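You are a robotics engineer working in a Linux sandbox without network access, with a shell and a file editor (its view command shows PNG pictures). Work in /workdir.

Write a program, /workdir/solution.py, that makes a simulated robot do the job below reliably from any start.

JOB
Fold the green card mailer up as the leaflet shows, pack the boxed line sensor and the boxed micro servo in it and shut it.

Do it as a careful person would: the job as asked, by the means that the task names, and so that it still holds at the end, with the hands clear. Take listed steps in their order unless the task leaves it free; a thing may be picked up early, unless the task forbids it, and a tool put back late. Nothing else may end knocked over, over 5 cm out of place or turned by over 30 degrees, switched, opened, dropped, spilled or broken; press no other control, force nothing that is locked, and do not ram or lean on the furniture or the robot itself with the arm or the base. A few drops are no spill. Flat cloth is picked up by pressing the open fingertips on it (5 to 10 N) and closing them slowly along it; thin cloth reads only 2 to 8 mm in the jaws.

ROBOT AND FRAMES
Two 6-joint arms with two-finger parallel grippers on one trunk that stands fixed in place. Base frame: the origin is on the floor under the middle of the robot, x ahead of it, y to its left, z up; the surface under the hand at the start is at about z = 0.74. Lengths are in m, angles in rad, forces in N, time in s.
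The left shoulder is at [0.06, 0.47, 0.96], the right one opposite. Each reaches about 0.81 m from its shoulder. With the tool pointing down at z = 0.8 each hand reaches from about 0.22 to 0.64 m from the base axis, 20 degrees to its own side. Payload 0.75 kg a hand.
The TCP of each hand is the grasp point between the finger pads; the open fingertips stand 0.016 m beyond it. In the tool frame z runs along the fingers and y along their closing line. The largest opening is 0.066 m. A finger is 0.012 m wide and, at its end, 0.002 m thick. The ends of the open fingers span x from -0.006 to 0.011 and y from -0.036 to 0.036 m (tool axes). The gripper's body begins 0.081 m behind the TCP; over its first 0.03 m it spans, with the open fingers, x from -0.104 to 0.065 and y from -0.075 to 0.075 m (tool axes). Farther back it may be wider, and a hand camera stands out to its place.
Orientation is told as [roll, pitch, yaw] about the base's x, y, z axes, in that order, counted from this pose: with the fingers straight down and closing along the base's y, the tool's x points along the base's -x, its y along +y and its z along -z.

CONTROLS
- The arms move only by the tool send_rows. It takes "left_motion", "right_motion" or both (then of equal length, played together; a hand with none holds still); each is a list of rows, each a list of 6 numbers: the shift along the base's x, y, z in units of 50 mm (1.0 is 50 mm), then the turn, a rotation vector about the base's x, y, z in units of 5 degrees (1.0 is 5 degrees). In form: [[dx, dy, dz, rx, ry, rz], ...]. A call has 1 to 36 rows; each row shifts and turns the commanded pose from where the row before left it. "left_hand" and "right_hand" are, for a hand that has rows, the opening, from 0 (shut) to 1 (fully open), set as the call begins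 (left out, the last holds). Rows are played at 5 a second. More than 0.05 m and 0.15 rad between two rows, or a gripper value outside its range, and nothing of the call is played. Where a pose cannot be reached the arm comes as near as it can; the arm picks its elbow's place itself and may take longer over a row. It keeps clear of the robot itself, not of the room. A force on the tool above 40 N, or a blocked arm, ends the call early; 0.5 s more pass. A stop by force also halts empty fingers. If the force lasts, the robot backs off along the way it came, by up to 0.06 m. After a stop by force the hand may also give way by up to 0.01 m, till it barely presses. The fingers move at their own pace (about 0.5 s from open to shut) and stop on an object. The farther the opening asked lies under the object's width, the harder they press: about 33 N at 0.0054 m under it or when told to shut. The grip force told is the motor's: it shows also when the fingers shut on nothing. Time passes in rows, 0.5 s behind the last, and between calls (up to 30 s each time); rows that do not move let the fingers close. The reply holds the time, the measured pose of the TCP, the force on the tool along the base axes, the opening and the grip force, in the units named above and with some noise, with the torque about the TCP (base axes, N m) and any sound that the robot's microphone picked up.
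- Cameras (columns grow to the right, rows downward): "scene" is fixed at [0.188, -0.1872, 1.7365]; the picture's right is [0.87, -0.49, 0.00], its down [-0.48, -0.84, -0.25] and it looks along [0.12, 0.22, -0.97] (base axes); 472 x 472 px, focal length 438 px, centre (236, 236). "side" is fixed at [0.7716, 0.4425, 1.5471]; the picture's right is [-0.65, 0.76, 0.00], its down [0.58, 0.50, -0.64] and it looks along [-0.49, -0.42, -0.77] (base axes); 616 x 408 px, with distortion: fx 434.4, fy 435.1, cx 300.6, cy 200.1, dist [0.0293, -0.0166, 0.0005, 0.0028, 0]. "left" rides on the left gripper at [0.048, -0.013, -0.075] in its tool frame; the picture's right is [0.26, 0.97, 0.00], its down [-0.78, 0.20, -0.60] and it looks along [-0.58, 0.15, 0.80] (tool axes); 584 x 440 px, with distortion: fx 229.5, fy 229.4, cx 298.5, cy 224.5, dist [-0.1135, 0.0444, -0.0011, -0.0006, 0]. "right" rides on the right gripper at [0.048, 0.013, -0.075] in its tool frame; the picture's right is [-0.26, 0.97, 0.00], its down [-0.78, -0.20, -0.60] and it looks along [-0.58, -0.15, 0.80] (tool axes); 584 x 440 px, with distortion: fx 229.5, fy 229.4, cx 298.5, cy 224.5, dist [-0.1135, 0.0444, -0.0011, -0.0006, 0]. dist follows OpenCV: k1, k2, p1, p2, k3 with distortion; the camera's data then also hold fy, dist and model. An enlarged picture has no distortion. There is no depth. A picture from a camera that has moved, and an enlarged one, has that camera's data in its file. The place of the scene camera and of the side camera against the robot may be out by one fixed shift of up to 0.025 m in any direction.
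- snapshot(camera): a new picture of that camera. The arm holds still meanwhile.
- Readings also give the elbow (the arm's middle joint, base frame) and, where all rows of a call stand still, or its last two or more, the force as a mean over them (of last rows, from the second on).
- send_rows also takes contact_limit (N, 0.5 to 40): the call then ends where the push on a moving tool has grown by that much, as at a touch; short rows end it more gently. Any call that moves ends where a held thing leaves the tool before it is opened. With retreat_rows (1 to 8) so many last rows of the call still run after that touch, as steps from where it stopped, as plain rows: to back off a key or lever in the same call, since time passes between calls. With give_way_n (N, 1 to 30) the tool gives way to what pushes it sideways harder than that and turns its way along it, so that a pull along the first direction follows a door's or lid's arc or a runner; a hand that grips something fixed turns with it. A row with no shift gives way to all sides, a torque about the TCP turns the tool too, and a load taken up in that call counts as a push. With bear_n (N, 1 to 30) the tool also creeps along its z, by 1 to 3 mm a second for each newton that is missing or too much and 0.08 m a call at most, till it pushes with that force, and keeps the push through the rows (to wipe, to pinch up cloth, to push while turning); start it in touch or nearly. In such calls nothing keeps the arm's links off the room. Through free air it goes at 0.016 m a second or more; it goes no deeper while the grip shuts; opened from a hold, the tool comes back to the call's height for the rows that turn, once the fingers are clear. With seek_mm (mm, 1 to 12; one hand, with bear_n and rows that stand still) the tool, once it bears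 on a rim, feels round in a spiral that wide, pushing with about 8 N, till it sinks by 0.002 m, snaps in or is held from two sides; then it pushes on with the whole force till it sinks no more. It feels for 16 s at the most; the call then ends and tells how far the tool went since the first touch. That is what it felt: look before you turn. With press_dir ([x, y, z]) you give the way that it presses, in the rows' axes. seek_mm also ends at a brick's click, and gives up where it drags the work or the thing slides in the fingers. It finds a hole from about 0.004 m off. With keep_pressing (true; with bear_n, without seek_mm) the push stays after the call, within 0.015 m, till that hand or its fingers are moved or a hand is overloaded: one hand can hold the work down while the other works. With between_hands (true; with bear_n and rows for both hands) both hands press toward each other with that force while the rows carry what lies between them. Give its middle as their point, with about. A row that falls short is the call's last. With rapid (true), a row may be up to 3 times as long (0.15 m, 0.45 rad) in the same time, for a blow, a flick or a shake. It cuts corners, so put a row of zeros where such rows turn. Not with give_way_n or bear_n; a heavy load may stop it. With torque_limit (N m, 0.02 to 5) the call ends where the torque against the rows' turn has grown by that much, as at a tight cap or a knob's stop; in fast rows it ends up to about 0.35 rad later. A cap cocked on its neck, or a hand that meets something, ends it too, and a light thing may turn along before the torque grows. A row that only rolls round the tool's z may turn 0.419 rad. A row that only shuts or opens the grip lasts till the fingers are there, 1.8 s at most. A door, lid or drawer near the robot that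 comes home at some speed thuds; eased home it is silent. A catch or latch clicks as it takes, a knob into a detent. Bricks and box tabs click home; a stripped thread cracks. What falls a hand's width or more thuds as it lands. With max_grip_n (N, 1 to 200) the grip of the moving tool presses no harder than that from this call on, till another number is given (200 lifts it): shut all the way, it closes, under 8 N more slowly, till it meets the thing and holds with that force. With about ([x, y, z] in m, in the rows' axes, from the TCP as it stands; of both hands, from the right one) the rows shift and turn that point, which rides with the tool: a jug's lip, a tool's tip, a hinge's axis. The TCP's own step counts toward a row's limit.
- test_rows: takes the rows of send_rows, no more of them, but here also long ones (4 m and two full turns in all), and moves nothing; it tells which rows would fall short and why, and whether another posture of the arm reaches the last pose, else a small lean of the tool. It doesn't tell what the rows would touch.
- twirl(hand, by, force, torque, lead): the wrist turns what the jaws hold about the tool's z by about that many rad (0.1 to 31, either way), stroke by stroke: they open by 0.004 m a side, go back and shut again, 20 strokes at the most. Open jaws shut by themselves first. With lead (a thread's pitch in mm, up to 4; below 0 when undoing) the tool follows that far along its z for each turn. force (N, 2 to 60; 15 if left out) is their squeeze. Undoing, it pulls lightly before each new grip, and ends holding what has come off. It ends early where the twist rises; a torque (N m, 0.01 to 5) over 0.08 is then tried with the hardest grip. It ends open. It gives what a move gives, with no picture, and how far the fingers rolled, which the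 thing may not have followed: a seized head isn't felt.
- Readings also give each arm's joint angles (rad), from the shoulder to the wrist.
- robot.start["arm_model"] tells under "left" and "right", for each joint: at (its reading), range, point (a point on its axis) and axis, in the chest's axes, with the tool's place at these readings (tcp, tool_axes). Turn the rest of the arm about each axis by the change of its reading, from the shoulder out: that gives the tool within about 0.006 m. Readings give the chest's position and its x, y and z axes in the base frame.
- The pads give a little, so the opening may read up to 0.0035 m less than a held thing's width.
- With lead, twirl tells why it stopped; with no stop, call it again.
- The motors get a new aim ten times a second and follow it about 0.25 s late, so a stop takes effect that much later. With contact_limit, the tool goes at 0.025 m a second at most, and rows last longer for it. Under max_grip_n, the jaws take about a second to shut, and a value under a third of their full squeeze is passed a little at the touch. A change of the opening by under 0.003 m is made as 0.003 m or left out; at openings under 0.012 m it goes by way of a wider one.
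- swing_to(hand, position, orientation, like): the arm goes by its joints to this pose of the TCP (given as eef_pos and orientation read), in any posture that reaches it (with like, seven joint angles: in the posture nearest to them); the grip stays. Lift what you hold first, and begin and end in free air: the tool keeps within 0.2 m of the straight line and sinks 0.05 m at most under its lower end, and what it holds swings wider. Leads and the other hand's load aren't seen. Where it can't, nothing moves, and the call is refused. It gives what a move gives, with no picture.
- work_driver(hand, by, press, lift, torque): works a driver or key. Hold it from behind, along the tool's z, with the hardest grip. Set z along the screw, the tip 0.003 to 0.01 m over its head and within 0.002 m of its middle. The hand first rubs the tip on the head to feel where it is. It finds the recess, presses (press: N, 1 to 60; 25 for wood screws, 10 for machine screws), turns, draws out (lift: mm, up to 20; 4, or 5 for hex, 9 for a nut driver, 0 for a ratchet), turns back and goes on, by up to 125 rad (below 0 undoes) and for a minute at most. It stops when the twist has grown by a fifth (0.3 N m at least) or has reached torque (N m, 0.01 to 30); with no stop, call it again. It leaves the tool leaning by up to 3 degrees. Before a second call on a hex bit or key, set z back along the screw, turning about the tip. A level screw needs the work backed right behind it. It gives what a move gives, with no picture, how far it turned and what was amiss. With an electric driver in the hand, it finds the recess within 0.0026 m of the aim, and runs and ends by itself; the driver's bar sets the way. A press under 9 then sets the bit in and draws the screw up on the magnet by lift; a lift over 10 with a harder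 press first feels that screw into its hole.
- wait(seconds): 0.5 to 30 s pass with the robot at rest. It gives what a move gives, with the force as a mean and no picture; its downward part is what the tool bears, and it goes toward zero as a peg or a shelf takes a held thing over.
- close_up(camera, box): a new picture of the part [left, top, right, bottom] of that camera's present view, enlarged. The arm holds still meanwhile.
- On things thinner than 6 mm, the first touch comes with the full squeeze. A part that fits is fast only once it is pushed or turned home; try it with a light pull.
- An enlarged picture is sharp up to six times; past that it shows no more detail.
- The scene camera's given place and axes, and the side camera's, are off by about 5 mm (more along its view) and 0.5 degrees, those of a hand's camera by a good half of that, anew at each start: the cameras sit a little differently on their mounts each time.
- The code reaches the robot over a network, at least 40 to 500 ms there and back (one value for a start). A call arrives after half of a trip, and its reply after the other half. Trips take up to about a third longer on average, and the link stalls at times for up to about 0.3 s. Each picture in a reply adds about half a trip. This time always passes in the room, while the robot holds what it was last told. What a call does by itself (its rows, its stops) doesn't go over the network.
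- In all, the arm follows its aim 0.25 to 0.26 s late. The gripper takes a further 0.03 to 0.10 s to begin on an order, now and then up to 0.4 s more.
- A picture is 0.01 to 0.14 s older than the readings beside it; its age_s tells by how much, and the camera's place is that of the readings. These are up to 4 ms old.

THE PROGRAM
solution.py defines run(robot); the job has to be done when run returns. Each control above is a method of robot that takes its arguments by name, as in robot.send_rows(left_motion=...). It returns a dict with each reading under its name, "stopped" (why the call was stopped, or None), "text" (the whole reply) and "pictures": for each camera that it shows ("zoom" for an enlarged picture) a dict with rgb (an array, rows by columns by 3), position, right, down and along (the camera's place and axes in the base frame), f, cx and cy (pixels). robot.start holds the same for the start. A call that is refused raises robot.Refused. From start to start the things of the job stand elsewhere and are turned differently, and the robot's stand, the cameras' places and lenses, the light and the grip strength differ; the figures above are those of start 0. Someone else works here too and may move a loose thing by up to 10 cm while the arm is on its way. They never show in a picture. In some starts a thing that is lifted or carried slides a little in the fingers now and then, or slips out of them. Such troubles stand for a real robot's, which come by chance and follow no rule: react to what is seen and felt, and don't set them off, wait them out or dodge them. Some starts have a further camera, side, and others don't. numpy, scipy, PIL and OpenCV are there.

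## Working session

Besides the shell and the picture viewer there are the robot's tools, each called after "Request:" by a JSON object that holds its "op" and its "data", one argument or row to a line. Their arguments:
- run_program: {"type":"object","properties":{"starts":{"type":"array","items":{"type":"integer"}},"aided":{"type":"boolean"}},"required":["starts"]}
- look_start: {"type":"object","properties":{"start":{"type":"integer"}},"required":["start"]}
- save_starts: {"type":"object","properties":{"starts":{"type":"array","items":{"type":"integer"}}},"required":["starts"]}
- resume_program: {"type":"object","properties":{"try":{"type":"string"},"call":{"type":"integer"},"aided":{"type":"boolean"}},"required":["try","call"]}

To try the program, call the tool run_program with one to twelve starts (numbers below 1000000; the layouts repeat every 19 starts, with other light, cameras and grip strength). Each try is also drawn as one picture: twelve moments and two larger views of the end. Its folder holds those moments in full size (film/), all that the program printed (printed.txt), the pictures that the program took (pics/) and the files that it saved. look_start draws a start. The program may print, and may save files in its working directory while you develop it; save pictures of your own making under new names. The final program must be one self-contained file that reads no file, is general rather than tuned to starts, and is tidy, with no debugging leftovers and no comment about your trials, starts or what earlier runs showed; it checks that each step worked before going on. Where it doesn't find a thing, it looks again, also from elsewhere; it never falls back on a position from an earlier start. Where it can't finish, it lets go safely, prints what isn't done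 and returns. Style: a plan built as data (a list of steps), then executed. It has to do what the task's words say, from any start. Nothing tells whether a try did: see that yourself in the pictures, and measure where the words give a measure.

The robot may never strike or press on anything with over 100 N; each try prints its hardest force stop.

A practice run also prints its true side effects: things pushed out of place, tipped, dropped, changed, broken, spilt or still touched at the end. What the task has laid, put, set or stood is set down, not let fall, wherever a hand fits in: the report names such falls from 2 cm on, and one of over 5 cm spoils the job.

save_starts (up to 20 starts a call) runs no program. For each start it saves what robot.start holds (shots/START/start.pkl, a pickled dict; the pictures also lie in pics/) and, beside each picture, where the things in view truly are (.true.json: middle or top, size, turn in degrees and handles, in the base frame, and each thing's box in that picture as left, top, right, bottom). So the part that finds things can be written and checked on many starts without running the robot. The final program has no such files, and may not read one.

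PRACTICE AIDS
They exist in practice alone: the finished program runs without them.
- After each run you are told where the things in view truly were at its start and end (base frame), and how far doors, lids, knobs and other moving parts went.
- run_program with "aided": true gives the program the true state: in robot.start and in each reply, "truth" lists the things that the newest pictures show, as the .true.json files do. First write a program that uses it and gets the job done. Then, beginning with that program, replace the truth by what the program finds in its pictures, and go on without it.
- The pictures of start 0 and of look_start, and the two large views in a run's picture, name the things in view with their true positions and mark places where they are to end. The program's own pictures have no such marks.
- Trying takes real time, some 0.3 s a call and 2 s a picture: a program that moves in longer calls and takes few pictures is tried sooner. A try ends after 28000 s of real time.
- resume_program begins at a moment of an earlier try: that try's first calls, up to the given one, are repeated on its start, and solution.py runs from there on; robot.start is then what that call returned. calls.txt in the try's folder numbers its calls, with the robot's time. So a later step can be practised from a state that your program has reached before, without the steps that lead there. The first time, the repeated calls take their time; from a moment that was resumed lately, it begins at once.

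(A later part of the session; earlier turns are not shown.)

```bash
cd /workdir/f; cat d_motion.py dev.py dry.py; cat /tmp/dbg.py
```

```text
# ---------------------------------------------------------------------------------------------------- moving

Waypoint = namedtuple('Waypoint', 'tip axes push', defaults=[(0, 0, 0)])


class Arm:
    """One soft arm: turns true fingertip poses and pushes into the rows that bring them about."""
    STIFFNESS = np.array([43, 265, 227, 78, 37, 10.4]) * 1000
    TRAILING = np.array([5, 11.5, 5, 1, 0, 6]) / 1000
    DROOP = 7
    LIMITS = np.array([(-3, -1.75, 0.3, -3, -1.8, -2.99), (3, 1.185, 3.05, 3, 2.15, 2.99)])

    def __init__(self, hand, reply):
        self.hand = hand
        self.errors = np.zeros(12)  # of the six joint readings, then of the camera's mount (shift, turn)
        self.bias = np.zeros(6)
        self.read(reply)
        self.restart()

    def read(self, reply):
        self.joints = np.delete(reply[f'{self.hand}_joint angles'], 2)
        self.tcp = np.array(reply[f'{self.hand}_eef_pos']) * 1000 - BENCH
        self.axes = Rotation.from_euler('xyz', reply[f'{self.hand}_orientation']).as_matrix() @ np.diag([-1, 1, -1])
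        self.gap = reply[f'{self.hand}_grip_width'] * 1000

    def restart(self):
        """After a stop the robot's commanded pose is the measured one."""
        self.sent, self.aim = (self.tcp, self.axes), np.r_[self.joints, 0, 0, 0]
        self.travel = np.zeros(6)

    def pose(self):
        tip, axes = tip_pose(self.hand, self.joints + self.errors[:6])
        return tip + self.tcp + self.axes @ TCP_TO_TIP - tip_pose(self.hand, self.joints)[0], axes

    def target(self):
        """The true joint angles aimed at, and the push."""
        return self.aim + np.r_[self.errors[:6], 0, 0, 0]

    def trim(self):
        """Learn from how far the hand has come to rest off its aim."""
        (tip, axes), (aim, aim_axes) = self.pose(), tip_pose(self.hand, self.target())
        self.bias += np.r_[0.7 * (tip - aim).clip(-8, 8), 0.4 * rotvec(axes @ aim_axes.T)]

    def sag(self, q):
        tip, axes, elbow, wrist = linkage(self.hand, q)
        outward = unit((wrist - SHOULDER[self.hand]) * (1, 1, 0))
        forearm = (0.7 * (wrist - elbow) + 0.9 * (tip - axes @ (13.6, 0, 135.6) - elbow)) @ outward
        upper = forearm + 2.6 * (elbow - SHOULDER[self.hand]) @ outward
        return np.array([0, 2.0 * upper, 1.3 * forearm, 0, 0, 0]) * 9.81e-6

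    def row(self, target):
        """The next row for send_rows, allowing for joint friction, sag and the give under the push."""
        q, push = target[:6] - self.errors[:6], target[6:]
        self.travel = (self.travel + (q - self.aim[:6]) / 0.003).clip(-1, 1)
        self.aim = np.r_[q, push]
        lead = self.TRAILING * self.travel - self.sag(q) + push @ tip_slopes(self.hand, target[:6]) / self.STIFFNESS
        tip, axes = tip_pose(self.hand, (q + lead).clip(*self.LIMITS))
        axes = rot(-self.bias[3:]) @ axes
        shift = tip - self.bias[:3] - self.DROOP * Z - axes @ TCP_TO_TIP - self.sent[0]
        twist = rotvec(axes @ self.sent[1].T)
        share = 1 / max(1, np.linalg.norm(shift) / 49, np.linalg.norm(twist) / 0.148)
        self.sent = (self.sent[0] + share * shift, rot(share * twist) @ self.sent[1])
        return [*(share * shift / 50), *(np.degrees(share * twist) / 5)]

    def course(self, waypoints, by_joints, pieces=8):
        """Closely spaced targets through the waypoints, in straight lines or in the joints."""
        def joints(tip, axes):
            q = joints_for(self.hand, tip, axes)
            if q is None:
                raise Setback(f'the {self.hand} hand cannot reach that far')
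            return q

        targets = [self.target()]
        for tip, axes, push in waypoints:
            first, last = targets[-1], np.r_[joints(tip, axes), push]
            start, start_axes = tip_pose(self.hand, first)
            for share in np.arange(1, pieces + 1) / pieces:
                targets.append(first + share * (last - first))
                if not by_joints:
                    targets[-1][:6] = joints(start + share * (tip - start),
                                             rot(share * rotvec(axes @ start_axes.T)) @ start_axes)
        return np.array(targets)

    def durations(self, targets, speed):
        poses = [tip_pose(self.hand, target) for target in targets]
        return [max(np.linalg.norm(b[0] - a[0]) / speed, np.linalg.norm(rotvec(b[1] @ a[1].T)) / min(0.6, speed / 83),
                    change[:6].max() / min(1.0, speed / 50), change[6:].max() / min(15, speed / 2), 1e-6)
                for a, b, change in zip(poses, poses[1:], np.abs(np.diff(targets, axis=0)))]

    def camera(self, nominal, joints, errors):
        """Where the hand's camera truly is, given where the robot takes it to be."""
        (told, told_axes), (tip, axes) = tip_pose(self.hand, joints), tip_pose(self.hand, joints + errors[:6])
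        return nominal._replace(eye=tip + axes @ ((nominal.eye - told) @ told_axes + errors[6:9]),
                                axes=axes @ rot(errors[9:]) @ told_axes.T @ nominal.axes)


class Rig:
    """Both arms and the cameras."""
    ROW_TIME, ROWS_PER_CALL = 0.2, 36

    def __init__(self, robot):
        self.robot = robot
        self.arms = {hand: Arm(hand, robot.start) for hand in HANDS}
        self.scene = Camera.of(robot.start['pictures']['scene'])
        self.shapes = {name: picture['rgb'].shape[1::-1] for name, picture in robot.start['pictures'].items()}
        self.lenses = {name: Camera.of(picture) for name, picture in robot.start['pictures'].items()}
        self.mounts = {hand: ((self.lenses[hand].eye - arm.tcp) @ arm.axes, arm.axes.T @ self.lenses[hand].axes)
                       for hand, arm in self.arms.items()}
        self.clicks = 0

    def note(self, reply):
        for arm in self.arms.values():
            arm.read(reply)
        self.clicks += sum(line.count('click') for line in reply['text'].splitlines() if 'heard' in line)
        return reply

    def wait(self, seconds):
        self.note(self.robot.wait(seconds=seconds))

    def move(self, paths, speed, gaps=None, rest=0, by_joints=False, trim=False, carrying=False, **options):
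        """Take the hands through their waypoints together at this speed (mm/s), then stand still for some rows."""
        count = max(map(len, paths.values()))
        courses = {hand: self.arms[hand].course([Waypoint(*w) for w in path + path[-1:] * (count - len(path))], by_joints)
                   for hand, path in paths.items()}
        clock = np.r_[0, np.cumsum(np.max([self.arms[hand].durations(courses[hand], speed) for hand in paths], 0))]
        ticks = np.r_[np.linspace(0, clock[-1], int(np.ceil(clock[-1] / self.ROW_TIME)) + 1)[1:], [clock[-1]] * rest]
        targets = {hand: np.column_stack([np.interp(ticks, clock, column) for column in course.T])
                   for hand, course in courses.items()}
        options.update({f'{hand}_hand': min(1.0, gap / FULL_GAP) for hand, gap in (gaps or {}).items()})
        self.play(targets, len(ticks), carrying, options)
        if trim:
            for hand in paths:
                self.arms[hand].trim()

    def play(self, targets, count, carrying, options):
        """Send the rows. Card that slides off a finger stops a call too; that move is taken up again."""
        done = resumed = 0
        while done < count:
            rows = {f'{hand}_motion': [self.arms[hand].row(target) for target in course[done:done + self.ROWS_PER_CALL]]
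                    for hand, course in targets.items()}
            reply = self.note(self.robot.send_rows(**rows, **options))
            stopped = reply['stopped']
            if stopped and 'held thing' in stopped and not carrying and resumed < 6:
                resumed += 1
                done = min(done + int(re.search(r'row (\d+)', stopped)[1]) - 1, count - 1)
                for hand, arm in self.arms.items():
                    arm.sent = (arm.tcp, arm.axes)
                    targets.setdefault(hand, np.tile(arm.target(), (count, 1)))
            elif stopped or 'out of reach' in reply['text']:
                for hand in HANDS if stopped else targets:
                    self.arms[hand].restart()
                raise Setback(stopped or 'a pose was out of reach')
            else:
                done += self.ROWS_PER_CALL

    def shoot(self, name, points=None):
        """A picture without distortion, narrowed down to the points if there are any."""
        size = np.array(self.shapes[name], float)
        low, high = 0 * size, size
        if points is not None:
            camera = self.scene
            if name in HANDS:
                (tip, axes), (place, mount_axes) = self.arms[name].pose(), self.mounts[name]
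                camera = self.lenses[name]._replace(eye=tip + axes @ (place - TCP_TO_TIP), axes=axes @ mount_axes)
            pixels = camera.project(points).clip(0, size)
            half = size / 2 * np.clip((np.ptp(pixels, axis=0) / size).max(), 1 / 5, 1)
            middle = ((pixels.min(0) + pixels.max(0)) / 2).clip(half, size - half)
            low, high = middle - half, middle + half
        box = [int(round(side)) for side in (*low, *high)]
        return self.robot.close_up(camera=name, box=box)['pictures']['zoom']

    def look(self, name, points=None):
        picture = self.shoot(name, points)
        camera = Camera.of(picture)
        if name in HANDS:
            arm = self.arms[name]
            return View(arm.camera(camera, arm.joints, arm.errors), picture['rgb'])
        return View(camera._replace(eye=self.scene.eye, axes=self.scene.axes), picture['rgb'])


def mirrored(waypoint, hand):
    """A waypoint written for the left hand, as it is for the given one."""
    tip, axes, push = Waypoint(*waypoint)
    mirror = np.diag([1.0, SIGN[hand], 1.0])
    return Waypoint(mirror @ tip, mirror @ axes @ mirror, mirror @ push)


def both(*waypoints):
    return {hand: [mirrored(waypoint, hand) for waypoint in waypoints] for hand in HANDS}




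# ======== development wrapper (not part of the final program)
import pickle, glob, sys, json, time as _time
SHORT={'front':'F','back':'B','lid':'lid','tuck':'tk'}
for _s in HANDS:
    for _a,_b in(('outer','o'),('top','t'),('inner','i'),('front ear','fe'),('back ear','be'),('wing','w')): SHORT[f'{_s} {_a}']=_s[0].upper()+_b
TRUE={'fold':{},'pose':None,'parts':{}}
def _truth(r):
    for t in r.get('truth',[]):
        n=t['name'].replace('green card mailer','').strip()
        if 'now' in t: TRUE['fold'][n.replace(' wall top',' top').replace(' wall','').replace('lid wing','wing').replace(' flap','')]=t['now']
        elif n=='': TRUE['pose']=np.array([t['centre'][0]*1e3,t['centre'][1]*1e3,(t['yaw']+270)%360-180]); TRUE['tilt']=t['tilt']
        elif 'boxed' in n: TRUE['parts'][n]=np.array([t['centre'][0]*1e3,t['centre'][1]*1e3,t['yaw'],t['centre'][2]*1e3-740])
def _f(v,n=0): return '['+' '.join(f'{x:.{n}f}' for x in np.ravel(v))+']'
def _fold(f): return ' '.join(f'{SHORT[k]}{f[k]:.0f}' for k in CREASES if k in f and abs(f[k])>2.5)
def log(*a):
    with open('log.txt','a') as f: print(*a,file=f)
class Spy:
    def __init__(s,r): s.r=r; s.start=r.start; s.Refused=r.Refused; s.t=r.start['time_s']; _truth(r.start); s.pics=[]; s.text=''
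    def __getattr__(s,n):
        def call(**k):
            r=getattr(s.r,n)(**k); _truth(r); s.t=r.get('time_s',s.t)
            if n=='close_up': s.pics=s.pics[-2:]+[r['pictures']['zoom']['rgb']]
            else: s.text+=' '.join(l for l in r['text'].split('\n') if not l.startswith(('stops so','time_s','left_','right_','left joints','right joints','chest','taken')))[:150]; s.last=r
            return r
        return call
def _wrap(cls,name,after):
    old=getattr(cls,name)
    def new(s,*a,**k):
        try: r=old(s,*a,**k)
        except Exception as e: after(s,a,k,e); raise
        after(s,a,k,r); return r
    setattr(cls,name,new)
def _moved(rig,a,k,r):
    fr=sys._getframe(2)
    while fr.f_code.co_name in('move','approach','new','make_up'): fr=fr.f_back
    o=f'  {rig.robot.t:.0f} {fr.f_code.co_name}:{fr.f_lineno}'
    for h in a[0] if isinstance(a[0],dict) else []:
        arm=rig.arms[h]; tip=arm.pose()[0]; e=tip-tip_pose(h,arm.target())[0]
        if JOB.pose is not None: tip=np.r_[JOB.to_mailer_frame(tip)[:2],tip[2]]
        o+=f" {h[0]}{_f(tip)}e{_f(e)}F{_f(rig.robot.last[h+'_wrist_force'])}g{arm.gap:.0f}"
    if TRUE['pose'] is not None: o+=f" M{_f(TRUE['pose'])}{'/%d'%TRUE['tilt'] if TRUE['tilt'] else ''} "+_fold({k:v for k,v in TRUE['fold'].items() if abs(v-LASTF.get(k,0))>2.5})
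    log(o,rig.robot.text); rig.robot.text=''
LASTF={}
def _surveyed(job,a,k,r):
    sp=job.rig.robot; o=f"{sp.t:.1f} SURVEY {_f(job.pose,1)} q{r if isinstance(r,float) else 0:.2f} {_fold(job.fold)}"
    if TRUE['pose'] is not None:
        o+=f" | dpose{_f(job.pose-TRUE['pose'],1)} "+' '.join(f'{SHORT[k]}:{v:.0f}/{job.fold[k]:.0f}' for k,v in TRUE['fold'].items() if abs(v-job.fold[k])>4)
    log(o); LASTF.update(TRUE['fold'])
    pickle.dump({'views':[(tuple(v.camera),cv2.imencode('.png',p)[1]) for v,p in zip(job.views,sp.pics)],'true':TRUE,'before':BEFORE,'outcomes':a,'pose':job.pose,'fold':job.fold},open(f'survey_{sp.t:06.1f}.pkl','wb'))
    BEFORE.update(pose=job.pose.copy(),fold=dict(job.fold))
    if isinstance(r,Exception) and not HYBRID: return
    if HYBRID and TRUE['pose'] is not None:
        job.fold.update({k:v for k,v in TRUE['fold'].items() if abs(v-job.fold[k])>4})
def _save(job,a,k,r):
    sp=job.rig.robot
    d={k:v for k,v in job.__dict__.items() if k not in('rig','views','parts','packed')}
    pickle.dump({'job':d,'parts':{p.name:v for p,v in job.parts.items()},'packed':[p.name for p in job.packed],'scene':tuple(job.rig.scene),'arms':{h:a.__dict__ for h,a in job.rig.arms.items()},'true':TRUE,'shapes':job.rig.shapes,'lenses':{k:tuple(v) for k,v in job.rig.lenses.items()},'mounts':job.rig.mounts},open(f'state_{sp.t:06.1f}.pkl','wb'))
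    if job.packed: log('   packed',{p.name[6:]:_f(job.to_mailer_frame(job.parts[p])) for p in job.packed})
BEFORE={}
_tl=Job.to_lookout
def _to_lookout(s,*a): TRUE['fold'].clear(); _tl(s,*a)
Job.to_lookout=_to_lookout
_wrap(Rig,'move',_moved); _wrap(Rig,'wait',_moved); _wrap(Job,'survey',_surveyed); _wrap(Job,'check_contents',_save)
_wrap(Job,'calibrate',lambda j,a,k,r:log('CAL',_f(j.pose,1),TRUE['pose'],*[_f(x.errors*([1e3]*6+[1]*3+[1e3]*3)) for x in j.rig.arms.values()],r or ''))
_wrap(Job,'follow',lambda j,a,k,r:log('FOLLOW',_f(j.pose,1),TRUE['pose'],r or ''))
_wrap(Job,'sight_with',lambda j,a,k,r:r or log('   no sight',a))
_wrap(Job,'locate',lambda j,a,k,r:log('LOCATE',a[0].name,r if isinstance(r,Exception) else _f(r),TRUE['parts'].get(a[0].name)))
_Site=Site.__init__
def _site(s,job,hand,attempt):
    _Site(s,job,hand,attempt); st=sys._getframe(1).f_locals.get('step')
    if st:
        log('STEP',st.name,attempt)
        if STOP and STOP in st.name: raise SystemExit
Site.__init__=_site
_print=print
def print(*a,**k):
    _print(*a,**k)
    if not k: log('PRINT',*a)
_run=run; _Job=Job.__init__
def run(robot):
    global JOB
    sp=Spy(robot)
    def init(s,r):
        global JOB
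        JOB=s
        if sp.t<1: return _Job(s,r)
        fs=[f for f in glob.glob(f'/workdir/runs/{RESUME}/state_*.pkl') if abs(float(f[-10:-4])-sp.t)<4]; d=pickle.load(open(fs[0],'rb'))
        s.rig=Rig.__new__(Rig); s.rig.robot=r; s.rig.scene=Camera(*d['scene']); s.rig.shapes=d['shapes']; s.rig.lenses={k:Camera(*v) for k,v in d['lenses'].items()}; s.rig.mounts=d['mounts']; s.rig.clicks=0; s.rig.arms={}
        for h in HANDS: s.rig.arms[h]=Arm.__new__(Arm); s.rig.arms[h].__dict__.update(d['arms'][h])
        s.__dict__.update(d['job']); P={p.name:p for p in(SERVO,SENSOR)}; s.parts={P[k]:v for k,v in d['parts'].items()}; s.packed={P[k] for k in d['packed']}; TRUE.update(d['true']); s.views=[]
        s.calibrate=lambda:None; loc=s.locate; n=[0]
        def locate(p):
            n[0]+=1
            if n[0]>2: return loc(p)
        s.locate=locate; sv=s.survey
        def survey(*a):
            sv(*a)
            if not a: s.check_contents()
        s.survey=survey
    Job.__init__=init
    try: _run(sp)
    except SystemExit: pass
    print('t',sp.t,{k:v for k,v in JOB.tries.items() if v>1})
"""Kinematic dry run of the plan: python3 f/dry.py [x y yaw]"""
import sys,pickle,os
for f in('a_base','b_model','c_vision','d_motion','e_job','g_moves','h_plan'): exec(compile(open(f'/workdir/f/{f}.py').read(),f,'exec'))
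from scipy.spatial import cKDTree
BOX={'rail':((-20,25),(-65,65),(-111,-81)),'body':((-28,28),(-25,25),(-260,-111)),'d405':((-104,-20),(-22,22),(-130,-81)),'pod':((25,65),(-28,28),(-100,-72))}
def boxpts(x,y,z,n=4): return np.array([(a,b,c) for a in np.linspace(*x,n) for b in np.linspace(*y,n+2) for c in np.linspace(*z,3)])
BODY=np.vstack([boxpts(*b) for b in BOX.values()])
def grip_pts(g): return np.vstack([BODY]+[[(x,s*(g/2+y),15.6-d) for x in(-1.3-min(d*.38,24),8.45+min(d*.38,24)) for y in(d*.115,1.3+min(d*.34,38))] for s in(1,-1) for d in(0,10,25,45,70,97)])
G=np.array([(a,b,0) for a in np.arange(-114,280,6.) for b in np.arange(-222,222,6.)]); own=panel_at(G); PO=np.r_[own[own>=0],RIM.owner]; PL=np.vstack([G[own>=0],RIM.point])
def card_gap(h,q,g,X):
    t,R=tip_pose(h,q); X=(X-t)@R+TCP_TO_TIP; out={}
    for k,b in BOX.items():
        b=np.array(b); d=np.linalg.norm(np.maximum(0,np.maximum(b[:,0]-X,X-b[:,1])),axis=1); out[h[0]+k+'-'+NAMES[PO[d.argmin()]]]=d.min()
    dd=15.6-X[:,2]; y=np.abs(X[:,1])-g/2; d=np.maximum(np.maximum(np.abs(X[:,0]-3.6)-4.9-np.minimum(.38*dd,24),np.maximum(-dd,dd-100)),np.maximum(.115*dd-y,y-1.3-np.minimum(.34*dd,38)))
    out[h[0]+'finger-'+NAMES[PO[d.argmin()]]]=d.min(); return out
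class R:
    class Refused(Exception): pass
    start=pickle.load(open('/workdir/shots/7/start.pkl','rb'))
LOG=[]; T=[0]; GAP=dict(WIDE_OPEN)
def play(s,targets,count,carrying,options):
    fr=sys._getframe(1)
    while fr.f_code.co_name in('move','approach','make_up'): fr=fr.f_back
    for h in HANDS: GAP[h]=options.get(h+'_hand',GAP[h]/66.6)*66.6
    LOG.append((f'{fr.f_code.co_name}:{fr.f_lineno}',[{h:(targets[h][i] if h in targets else s.arms[h].target())[:6] for h in HANDS} for i in range(count)],dict(GAP),job.pose.copy())); T[0]+=count*.2+.7
    for h in targets:
        a=s.arms[h]; a.aim=targets[h][-1]; a.joints=a.aim[:6]; t,a.axes=tip_pose(h,a.joints); a.tcp=t-a.axes@TCP_TO_TIP; a.gap=max(GAP[h],1.7)
        if fr.f_code.co_name=='pick_up' and GAP[h]==0: a.gap=fr.f_locals['part'].size[1]-1
Rig.play=play; Rig.wait=lambda s,t:T.__setitem__(0,T[0]+t); Job.glance=lambda s:None; Job.follow=lambda s,b:None; Rig.look=lambda *a:None
def find_part(view,part,c,span,**k): return job.parts[part]
def report(before,after):
    for k,(tag,qs,g,pose) in enumerate(LOG):
        w={'table':999,'plate':999,'hands':999,'q4':9,'lim':9}; gaps={}; fold=before if k<2 else after if k>=len(LOG)-2 else None
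        if fold: X=carried(fold_up(fold),PO,PL)@turn(Z,pose[2]).T+(*pose[:2],0)
        for q in qs:
            P={}
            for h in HANDS:
                t,A=tip_pose(h,q[h]); P[h]=t+(grip_pts(g[h])-TCP_TO_TIP)@A.T
                w['table']=min(w['table'],P[h][:288,2].min()); w['plate']=min(w['plate'],np.maximum(P[h][:,0]-177,P[h][:,2]-93).min()); w['q4']=min(w['q4'],q[h][4])
                w['lim']=min(w['lim'],(q[h]-[-3,-1.815,0.45,-3.05,-1.83,-3.05]).min(),([3,1.27,3.107,3.05,2.2,3.05]-q[h]).min())
                if fold:
                    for a,v in card_gap(h,q[h],g[h],X).items(): gaps[a]=min(gaps.get(a,99),v)
            w['hands']=min(w['hands'],cKDTree(P['left']).query(P['right'])[0].min())
        bad=[f'{a}={v:.2f}' for a,v in w.items() if v<{'table':9,'plate':26,'hands':20,'q4':.22,'lim':.1}[a]]+[f'{a}={v:.0f}' for a,v in gaps.items() if v<((6 if k<2 else -9) if 'finger' in a else 12)]
        if bad: print('   ',tag,*bad)
    LOG.clear()
def survey(s,expected=None,*_):
    before=dict(s.fold); s.fold={**s.fold,**(expected or {})}
    if 'front ear in' in CUR[0]: s.fold.update(front=80,back=81)
    pass; s.to_lookout(); report(before,s.fold); T[0]+=3
    if CUR[0].startswith('pack'): p=SERVO if 'servo' in CUR[0] else SENSOR; s.packed.add(p); s.parts[p]=np.r_[s.to_work_frame((5,p.berth,0))[:2],0]
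    if 'aside' in CUR[0]: p=SERVO if 'servo' in CUR[0] else SENSOR; s.parts[p][1]=375*np.sign(s.parts[p][1])
    for h in HANDS: s.clicks[h]+=2*(h in CUR[0] and 'click' in CUR[0])
    if os.environ.get('ST') and 'raise the' in CUR[0]: s.fold.update(zip([CUR[0].split()[2]+x for x in(' outer',' top',' inner')],map(float,os.environ['ST'].split())))
    if 'front wall up' in CUR[0] and len(sys.argv)>6: s.pose=np.array(sys.argv[4:7],float)
    CUR[0]=''
Job.survey=survey; Job.check_contents=lambda s:None; CUR=['']; old=Site.__init__
def init(s,*a):
    old(s,*a); st=sys._getframe(1).f_locals.get('step')
    if st: CUR[0]=st.name; print(round(T[0]),st.name) if os.environ.get('V') else None
Site.__init__=init
job=Job(R); job.pose=np.array(sys.argv[1:4] or (345,60,20),float); job.parts={SENSOR:np.array([400,-221,-89.]),SERVO:np.array([341,273,-60.])}
job.to_lookout()
for wp in SIGHTING_POSES+[OTHER_LOOKOUT]+PART_LOOKOUTS+[LOOKOUT]: job.rig.move(both(wp),220,by_joints=True)
job.survey(); execute(job,PLAN); print('sim time',round(T[0]))
import sys
src=open('/workdir/f/dry.py').read().replace("job.survey(); execute","""
_c=Arm.course
def course(s,w,*a,**k):
    try: return _c(s,w,*a,**k)
    except Setback:
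        import traceback; traceback.print_stack(limit=5); print(job.pose,[np.round(x.tip) for x in w],[joints_for(s.hand,x.tip,x.axes) is None for x in w]); sys.exit()
Arm.course=course
job.survey(); execute""")
exec(src)
```

```bash
cd /workdir/f; cat a_base.py | sed -n 1,143p; cat /tmp/cc.py; cat margins.py
```

```text
"""Fold the card mailer, pack the two boxed parts in it and shut it.

PLAN, at the end of this file, lists the steps. Before each step the cameras measure where the mailer lies and how
far each of its creases is bent; the first step whose result is not there yet is then carried out.

Lengths are in mm, forces in N, joint angles in rad and all other angles in degrees. The work frame is the robot's
base frame with z counted from the bench top. The mailer's frame has its origin under the middle of the base panel,
u pointing from the front wall to the lid and v to the left.
"""
import re
from collections import Counter, namedtuple
from functools import partial

import cv2
import numpy as np
from scipy.spatial.transform import Rotation

BENCH = np.array([0, 0, 740.0])
U, V, Z = np.eye(3)
HANDS = ('left', 'right')
SIGN = {'left': 1, 'right': -1}
OTHER = {'left': 'right', 'right': 'left'}


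class Setback(Exception):
    """A step did not go as planned; the hands withdraw and the mailer is looked at again."""


class GiveUp(Exception):
    """The job cannot be finished."""


# ---------------------------------------------------------------------------------------------------- geometry

def rot(vector):
    """The matrix of a rotation vector (rad)."""
    return cv2.Rodrigues(np.asarray(vector, float))[0]


def rotvec(matrix):
    return Rotation.from_matrix(matrix).as_rotvec()


def turn(axis, degrees):
    return rot(axis * np.radians(degrees))


def cos_sin(degrees):
    return np.cos(np.radians(degrees)), np.sin(np.radians(degrees))


def unit(vector):
    return np.asarray(vector, float) / np.linalg.norm(vector)


def leaning(du, dv, roll):
    """The axes of a hand that stands du and dv degrees towards +u and +v of its fingertips, closing at roll from u."""
    return frame(-np.array([*np.tan(np.radians([du, dv])), 1]), (*cos_sin(roll), 0))


def frame(z, y):
    """The tool's axes with the fingers along z, closing as nearly as possible along y."""
    z = unit(z)
    y = unit(y - z * np.dot(y, z))
    return np.column_stack([np.cross(y, z), y, z])


def least_squares(residuals, spread, tolerances):
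    """Robust Gauss-Newton fit of unknowns that lie about zero with the given spread; one round for each tolerance."""
    x = np.zeros(len(spread))
    for tolerance in tolerances:
        r = residuals(x)
        slope = np.column_stack([(residuals(x + step) - r) / step.sum() for step in np.diag(spread * 4e-3)])
        weighted = slope.T / (1 + (r / tolerance) ** 2)
        information = weighted @ slope + np.diag(spread ** -2.0)
        x = x - np.linalg.solve(information, weighted @ r + x / spread ** 2)
    return x, np.linalg.inv(information)


def climb(score, x, steps, halvings):
    """Pattern search for the highest score."""
    x, steps, best = np.array(x, float), np.array(steps, float), score(x)
    for _ in range(halvings + 1):
        for _ in range(12):
            before = best
            for step in np.vstack([np.diag(steps), -np.diag(steps)]):
                value = score(x + step)
                if value > best:
                    x, best = x + step, value
            if best == before:
                break
        steps /= 2
    return x


# ---------------------------------------------------------------------------------------------------- the arms

SHOULDER = {hand: np.array([60, 470 * SIGN[hand], 220.0]) for hand in HANDS}
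UPPER_ARM, FOREARM, WRIST_TO_TCP = np.array([59.55, 0, 300]), 300.0, 199.7
TOOL_ON_WRIST = np.array([[0, 0, 1.0], [0, 1, 0], [-1, 0, 0]])
TCP_TO_TIP = np.array([3.6, 0, 15.6])
FULL_GAP, FULL_GRIP = 66.6, 200
LEAST_ROLL = -3.25


def linkage(hand, q):
    """The point between the fingertips, the tool's axes, the elbow and the wrist at these joint angles."""
    mirror = -SIGN[hand]
    upper = rot(Z * mirror * q[0]) @ rot(V * q[1])
    fore = upper @ rot(V * (q[2] - np.pi / 2))
    axes = fore @ rot(U * mirror * q[3]) @ rot(V * q[4]) @ rot(U * mirror * q[5]) @ TOOL_ON_WRIST
    elbow = SHOULDER[hand] + upper @ UPPER_ARM
    wrist = elbow + FOREARM * fore[:, 0]
    return wrist + axes @ (WRIST_TO_TCP * Z + TCP_TO_TIP), axes, elbow, wrist


def tip_pose(hand, q):
    return linkage(hand, q)[:2]


def joints_for(hand, tip, axes):
    """The joint angles that put the fingertips there, elbow up; None if that is out of reach."""
    wrist = tip - axes @ (WRIST_TO_TCP * Z + TCP_TO_TIP) - SHOULDER[hand]
    upper, span, out = np.linalg.norm(UPPER_ARM), np.linalg.norm(wrist), np.hypot(*wrist[:2])
    if span > upper + FOREARM:
        return None
    heading = np.arctan2(wrist[1], wrist[0])
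    rise = np.arctan2(wrist[2], out) + np.arccos((upper ** 2 + span ** 2 - FOREARM ** 2) / (2 * upper * span))
    dip = np.arctan2(upper * np.sin(rise) - wrist[2], out - upper * np.cos(rise))
    shoulder = np.pi / 2 - rise - np.arctan2(UPPER_ARM[0], UPPER_ARM[2])
    m = (rot(Z * heading) @ rot(V * dip)).T @ axes @ TOOL_ON_WRIST.T
    mirror = -SIGN[hand]
    roll = (mirror * np.arctan2(m[0, 1], m[0, 2]) - LEAST_ROLL) % (2 * np.pi) + LEAST_ROLL
    return np.array([mirror * heading, shoulder, dip - shoulder + np.pi / 2, mirror * np.arctan2(m[1, 0], -m[2, 0]),
                     np.arccos(np.clip(m[0, 0], -1, 1)), roll])


def tip_slopes(hand, q):
    """How far the fingertips move per rad of each joint."""
    tip = tip_pose(hand, q)[0]
    return np.column_stack([(tip_pose(hand, q + step)[0] - tip) / 1e-5 for step in np.eye(6) * 1e-5])


import sys,glob,pickle,numpy as np,cv2
src=''.join(open(f'/workdir/f/{n}.py').read() for n in('a_base','b_model','c_vision'))
src=src.replace("    if density.max() < 0.08:\n","    DBG.update(locals())\n    if density.max() < 0.08:\n")
G={'DBG':{}}; exec(src,G)
def views(d): return [G['View'](G['Camera'](*c),cv2.imdecode(p,1)) for c,p in d['views']]
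def rel(t,k):
    p=t['pose']; v=t['parts'].get(k)
    return None if v is None or p is None else G['turn'](G['Z'],-p[2])@(*(v[:2]-p[:2]),0)
if __name__=='__main__':
  rows=[]
  for s in(3,14):
    for f in sorted(glob.glob(f'/workdir/runs/047_start{s}/survey_*.pkl')):
        d=pickle.load(open(f,'rb')); r=rel(d['true'],'boxed micro servo')
        if r is not None and abs(r[1])<70: break
    row=[]
    for v in views(d):
        r=G['find_part'](v,G['SERVO'],d['pose'],75); D=G['DBG']; print(s,r,D['density'].max().round(2))
        g=lambda a:cv2.cvtColor(np.uint8(np.clip(a,0,1)*255),cv2.COLOR_GRAY2BGR)
        row+=[np.dstack([D['blue'],D['green'],D['red']]).clip(0,255).astype('uint8'),g(D['coloured']*.5+D['label'])]
    rows.append(np.hstack(row))
  cv2.imwrite('/tmp/m.png',np.vstack(rows))
"""Per manoeuvre: reach margins over a grid of poses.  python3 margins.py [names]"""
import sys
want=sys.argv[1:]; sys.argv=sys.argv[:1]+['349','2','1']
src=open('/workdir/f/dry.py').read().replace("def report(before,after):","""REC={}
def report(before,after):
    for tag,qs,g,pose in LOG:
        fn=tag.split(':')[0]
        if fn in('to_lookout','drag_blank','carry_tray','pick_up','put_down','set_aside','locate','<module>') : continue
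        if fn=='hold_ledge': fn='shut_lid'
        key=CUR[0] or fn
        H=turn(Z,pose[2])
        for q in qs[-1::-4]:
            for h in HANDS:
                t,A=tip_pose(h,q[h])
                if abs(t[1])<230 and t[2]<260: REC.setdefault(key,{})[(h,*np.round(t/3),*np.round(A[:,2]*20))]=(h,(t-(*pose[:2],0))@H,H.T@A,tag)
    LOG.clear()
def report0(before,after):""")
exec(src)
def margin(rec,pose):
    H=turn(Z,pose[2]); w={}
    for h,t,A,tag in rec.values():
        t=H@t+(*pose[:2],0); A=H@A; q=joints_for(h,t,A)
        if q is None: m={'reach':-1}
        else:
            P=t+(BODY-TCP_TO_TIP)@A.T
            m={'J2':1.222-q[1],'J3':q[2]-.4,'J6':3.05-abs(q[5]),'J4':3.05-abs(q[3]),'J5':2.2-q[4],'q4':q[4]-.15,'plate':(np.maximum(P[:,0]-177,P[:,2]-93).min()-14)/200}
        for k,v in m.items():
            if v<w.get(k,(9,))[0]: w[k]=(v,tag)
    k=min(w,key=lambda k:w[k][0]); return w[k][0],k,w[k][1].split(':')[1]
for key,rec in REC.items():
    if 'right' in key or (want and not any(x in key for x in want)): continue
    near=any(x in key for x in('a wing','crease the front','back wall up'))
    xs=(325,337,349,361) if near else (365,380,395,410)
    print('==',key,len(rec))
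    for x in xs:
        print(' x',x,' | '.join(' '.join('%5.2f%-5s%3s'%margin(rec,(x,y,yaw)) for yaw in(-5,5)) for y in(-20,0,20)))
```

```bash
cd /workdir; for s in 1 0; do echo == $s; grep -n "STEP\|SURVEY\|PRINT" runs/047_start$s/log.txt | tail -22 | cut -c1-230; done; ls runs/046_start2/survey* | tail -3; grep "SURVEY" runs/046_start2/log.txt | tail -3
```

```text
== 1
208:STEP roll the right side wall over 0
234:601.9 SURVEY [402.2 8.0 -2.3] q0.90 F87 B88 Lo90 Lt63 Li127 Lfe93 Lbe92 Lw7 Ro91 Rt71 Ri116 Rfe90 Rbe88 | dpose[2.2 1.0 -0.3] Lt:81/63 Rt:81/71 Li:98/127 Ri:98/116
235:STEP pack the boxed micro servo 0
250:633.0 SURVEY [401.4 10.4 -2.8] q0.89 F87 B88 lid3 Lo90 Lt63 Li127 Lfe93 Lbe92 Lw7 Ro91 Rt65 Ri122 Rfe90 Rbe88 | dpose[2.4 1.4 -0.8] Lt:81/63 Rt:81/65 Li:98/127 Ri:98/122
252:STEP pack the boxed line sensor 0
267:662.5 SURVEY [401.4 10.3 -2.7] q0.90 F87 B88 Lo90 Lt63 Li126 Lfe93 Lbe92 Lw7 Ro91 Rt60 Ri126 Rfe90 Rbe88 | dpose[2.4 1.3 -0.7] Lt:81/63 Rt:81/60 Li:98/126 Ri:98/126
269:STEP turn the left wing in 0
282:697.9 SURVEY [400.5 8.6 -2.5] q0.93 F87 B89 Lo90 Lt63 Li127 Lfe93 Lbe92 Lw91 Ro92 Rt56 Ri130 Rfe90 Rbe88 | dpose[2.5 0.6 -0.5] Lt:81/63 Rt:81/56 Li:98/127 Ri:98/130
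284:STEP turn the right wing in 0
297:734.1 SURVEY [400.7 13.0 -2.5] q0.90 F87 B93 tk-3 Lo90 Lt63 Li127 Lfe93 Lbe92 Lw86 Ro93 Rt53 Ri133 Rfe90 Rbe88 Rw35 | dpose[2.7 1.0 -0.5] Lt:81/63 Li:98/127 Rt:82/53 Ri:98/133
299:STEP turn the right wing in 1
312:769.9 SURVEY [406.5 13.4 -2.4] q0.78 F81 B97 lid-11 Lo90 Lt64 Li126 Lfe93 Lbe92 Lw86 Ro92 Rt51 Ri135 Rfe90 Rbe88 Rw94 | dpose[8.5 0.4 -0.4] Lt:81/64 Rt:82/51 Li:98/126 Ri:98/135
324:785.9 SURVEY [379.6 1.9 1.5] q0.92 F87 B90 Lo90 Lt64 Li127 Lfe93 Lbe92 Lw87 Ro92 Rt52 Ri134 Rfe90 Rbe88 Rw93 | dpose[2.6 0.9 -0.5] Lt:81/64 Rt:82/52 Li:98/127 Ri:98/134
326:STEP crease the tuck flap 0
338:812.9 SURVEY [385.7 4.6 -1.2] q0.88 F87 B91 lid-5 tk40 Lo90 Lt63 Li127 Lfe93 Lbe92 Lw87 Ro92 Rt52 Ri134 Rfe90 Rbe88 Rw93 | dpose[2.7 0.6 -0.2] Lt:81/63 Rt:87/52 Li:98/127 Ri:92/134
340:STEP shut the lid 0
355:855.5 SURVEY [385.2 4.4 -1.6] q0.87 F87 B92 lid84 tk89 Lo90 Lt63 Li127 Lfe93 Lbe92 Lw80 Ro92 Rt53 Ri133 Rfe90 Rbe88 Rw86 | dpose[2.2 0.4 -0.6] Lt:82/63 Rt:90/53 Li:98/127 Lw:89/80 Ri:90/133 Rw:93/86
357:STEP turn the left wing in 1
361:PRINT Setback while trying to turn the left wing in: stopped in row 5 (right hand): the force on the tool passed its limit at 40 N (the readings are from after the stop); the commanded pose is now the measured one
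365:872.1 SURVEY [397.3 15.4 -1.1] q0.87 F86 B85 lid91 tk87 Lo90 Lt63 Li127 Lfe93 Lbe92 Lw62 Ro91 Rt54 Ri132 Rfe90 Rbe88 Rw75 | dpose[2.3 1.4 -0.1] Lt:82/63 Rt:90/54 Li:98/127 Lw:89/62 Ri:90/132 Rw:93/75
367:PRINT The mailer is folded, packed and shut.
368:PRINT t 872.1 {'square the mailer up': 3, 'turn the left wing in': 2, 'turn the right wing in': 2}
== 0
194:STEP roll the left side wall over 0
220:619.0 SURVEY [399.0 -3.0 0.1] q0.85 F87 B90 lid3 Lo89 Lt66 Li124 Lfe90 Lbe92 Lw6 Ro44 Rt6 Ri24 Rfe91 Rbe90 | dpose[2.0 -7.0 -0.9] Ri:3/24 Rt:25/6 Lt:81/66 Li:99/124
221:STEP roll the right side wall over 0
247:693.0 SURVEY [400.9 3.2 -0.9] q0.86 F86 B89 lid3 Lo90 Lt61 Li128 Lfe90 Lbe92 Lw8 Ro89 Rt70 Ri117 Rfe91 Rbe90 | dpose[1.9 -4.8 -0.9] Lt:81/61 Rt:80/70 Li:99/128 Ri:99/117
248:STEP pack the boxed micro servo 0
263:727.6 SURVEY [400.5 4.1 -1.1] q0.87 F86 B90 lid3 Lo90 Lt62 Li127 Lfe90 Lbe92 Lw8 Ro90 Rt60 Ri126 Rfe91 Rbe90 | dpose[2.5 -4.9 -1.1] Lt:81/62 Rt:80/60 Li:99/127 Ri:99/126
265:STEP pack the boxed line sensor 0
280:761.6 SURVEY [399.9 2.1 -0.6] q0.83 F87 B89 lid3 Lo90 Lt61 Li128 Lfe90 Lbe92 Lw8 Ro90 Rt54 Ri132 Rfe91 Rbe90 | dpose[1.9 -5.9 -0.6] Lt:81/61 Rt:80/54 Li:99/128 Ri:99/132
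282:STEP turn the left wing in 0
295:801.6 SURVEY [400.1 1.5 -0.4] q0.82 F87 B90 Lo90 Lt61 Li128 Lfe90 Lbe92 Lw93 Ro90 Rt52 Ri133 Rfe91 Rbe90 | dpose[2.1 -5.5 -0.4] Lt:81/61 Rt:80/52 Li:99/128 Ri:99/133
297:STEP turn the right wing in 0
310:842.3 SURVEY [399.0 3.8 -0.5] q0.88 F87 B91 lid-3 Lo90 Lt62 Li127 Lfe90 Lbe92 Lw94 Ro91 Rt52 Ri134 Rfe91 Rbe90 Rw94 | dpose[2.0 -5.2 -0.5] Lt:81/62 Rt:80/52 Li:98/127 Ri:99/134
322:859.7 SURVEY [384.3 1.4 1.4] q0.94 F87 B91 Lo90 Lt61 Li127 Lfe90 Lbe92 Lw94 Ro90 Rt52 Ri134 Rfe91 Rbe90 Rw94 | dpose[2.3 -5.6 -0.6] Rt:80/52 Lt:81/61 Ri:99/134 Li:98/127
324:STEP crease the tuck flap 0
342:901.5 SURVEY [394.9 -2.0 -0.9] q0.86 F80 B96 lid-11 tk41 Lo90 Lt61 Li128 Lfe90 Lbe92 Lw94 Ro90 Rt52 Ri134 Rfe91 Rbe90 Rw93 | dpose[8.9 -5.0 -0.9] Lt:81/61 Rt:94/52 Li:98/128 Ri:86/134
344:STEP shut the lid 0
362:953.7 SURVEY [387.7 4.8 -0.9] q0.91 F87 B92 lid76 tk116 Lo90 Lt59 Li130 Lfe90 Lbe92 Lw82 Ro90 Rt51 Ri135 Rfe91 Rbe90 Rw80 | dpose[2.7 -5.2 -0.9] Lt:95/59 Rt:93/51 Lw:93/82 Rw:95/80 Li:85/130 Ri:86/135
364:STEP turn the left wing in 1
368:PRINT Setback while trying to turn the left wing in: stopped in row 7 (right hand): the force on the tool passed its limit at 40 N (the readings are from after the stop); the commanded pose is now the measured one
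372:972.7 SURVEY [415.2 10.0 1.6] q0.94 F86 B85 lid89 tk83 Lo89 Lt60 Li129 Lfe90 Lbe92 Lw60 Ro90 Rt51 Ri134 Rfe91 Rbe90 Rw76 | dpose[2.2 -6.0 -0.4] Lt:93/60 Rt:93/51 Lw:93/60 Li:86/129 Rw:95/76 Ri:86/134
374:PRINT The mailer is folded, packed and shut.
375:PRINT t 972.7 {'square the mailer up': 3, 'raise a wing': 2, 'turn the left wing in': 2}
runs/046_start2/survey_0827.5.pkl
runs/046_start2/survey_0859.5.pkl
runs/046_start2/survey_0906.2.pkl
827.5 SURVEY [392.7 8.7 0.1] q0.91 F87 B91 lid-3 Lo88 Lt75 Li113 Lfe89 Lbe88 Lw91 Ro90 Rt74 Ri113 Rfe88 Rbe90 Rw93 | dpose[-1.3 3.7 1.1] Lt:83/75 Rt:83/74 Li:96/113 Ri:96/113
859.5 SURVEY [397.0 12.8 -2.8] q0.89 F87 B91 lid-4 tk39 Lo89 Lt75 Li114 Lfe89 Lbe88 Lw91 Ro90 Rt82 Ri92 Rfe88 Rbe90 Rw92 | dpose[-1.0 3.8 0.2] Lt:83/75 Rt:94/82 Li:96/114 Ri:86/92
906.2 SURVEY [411.3 -18.8 -11.1] q0.95 F87 B90 lid85 tk86 Lo89 Lt74 Li115 Lfe89 Lbe88 Lw86 Ro90 Rt92 Ri86 Rfe88 Rbe90 Rw87 | dpose[-0.7 3.2 -0.1] Rw:92/87 Lt:83/74 Lw:92/86 Li:96/115
```

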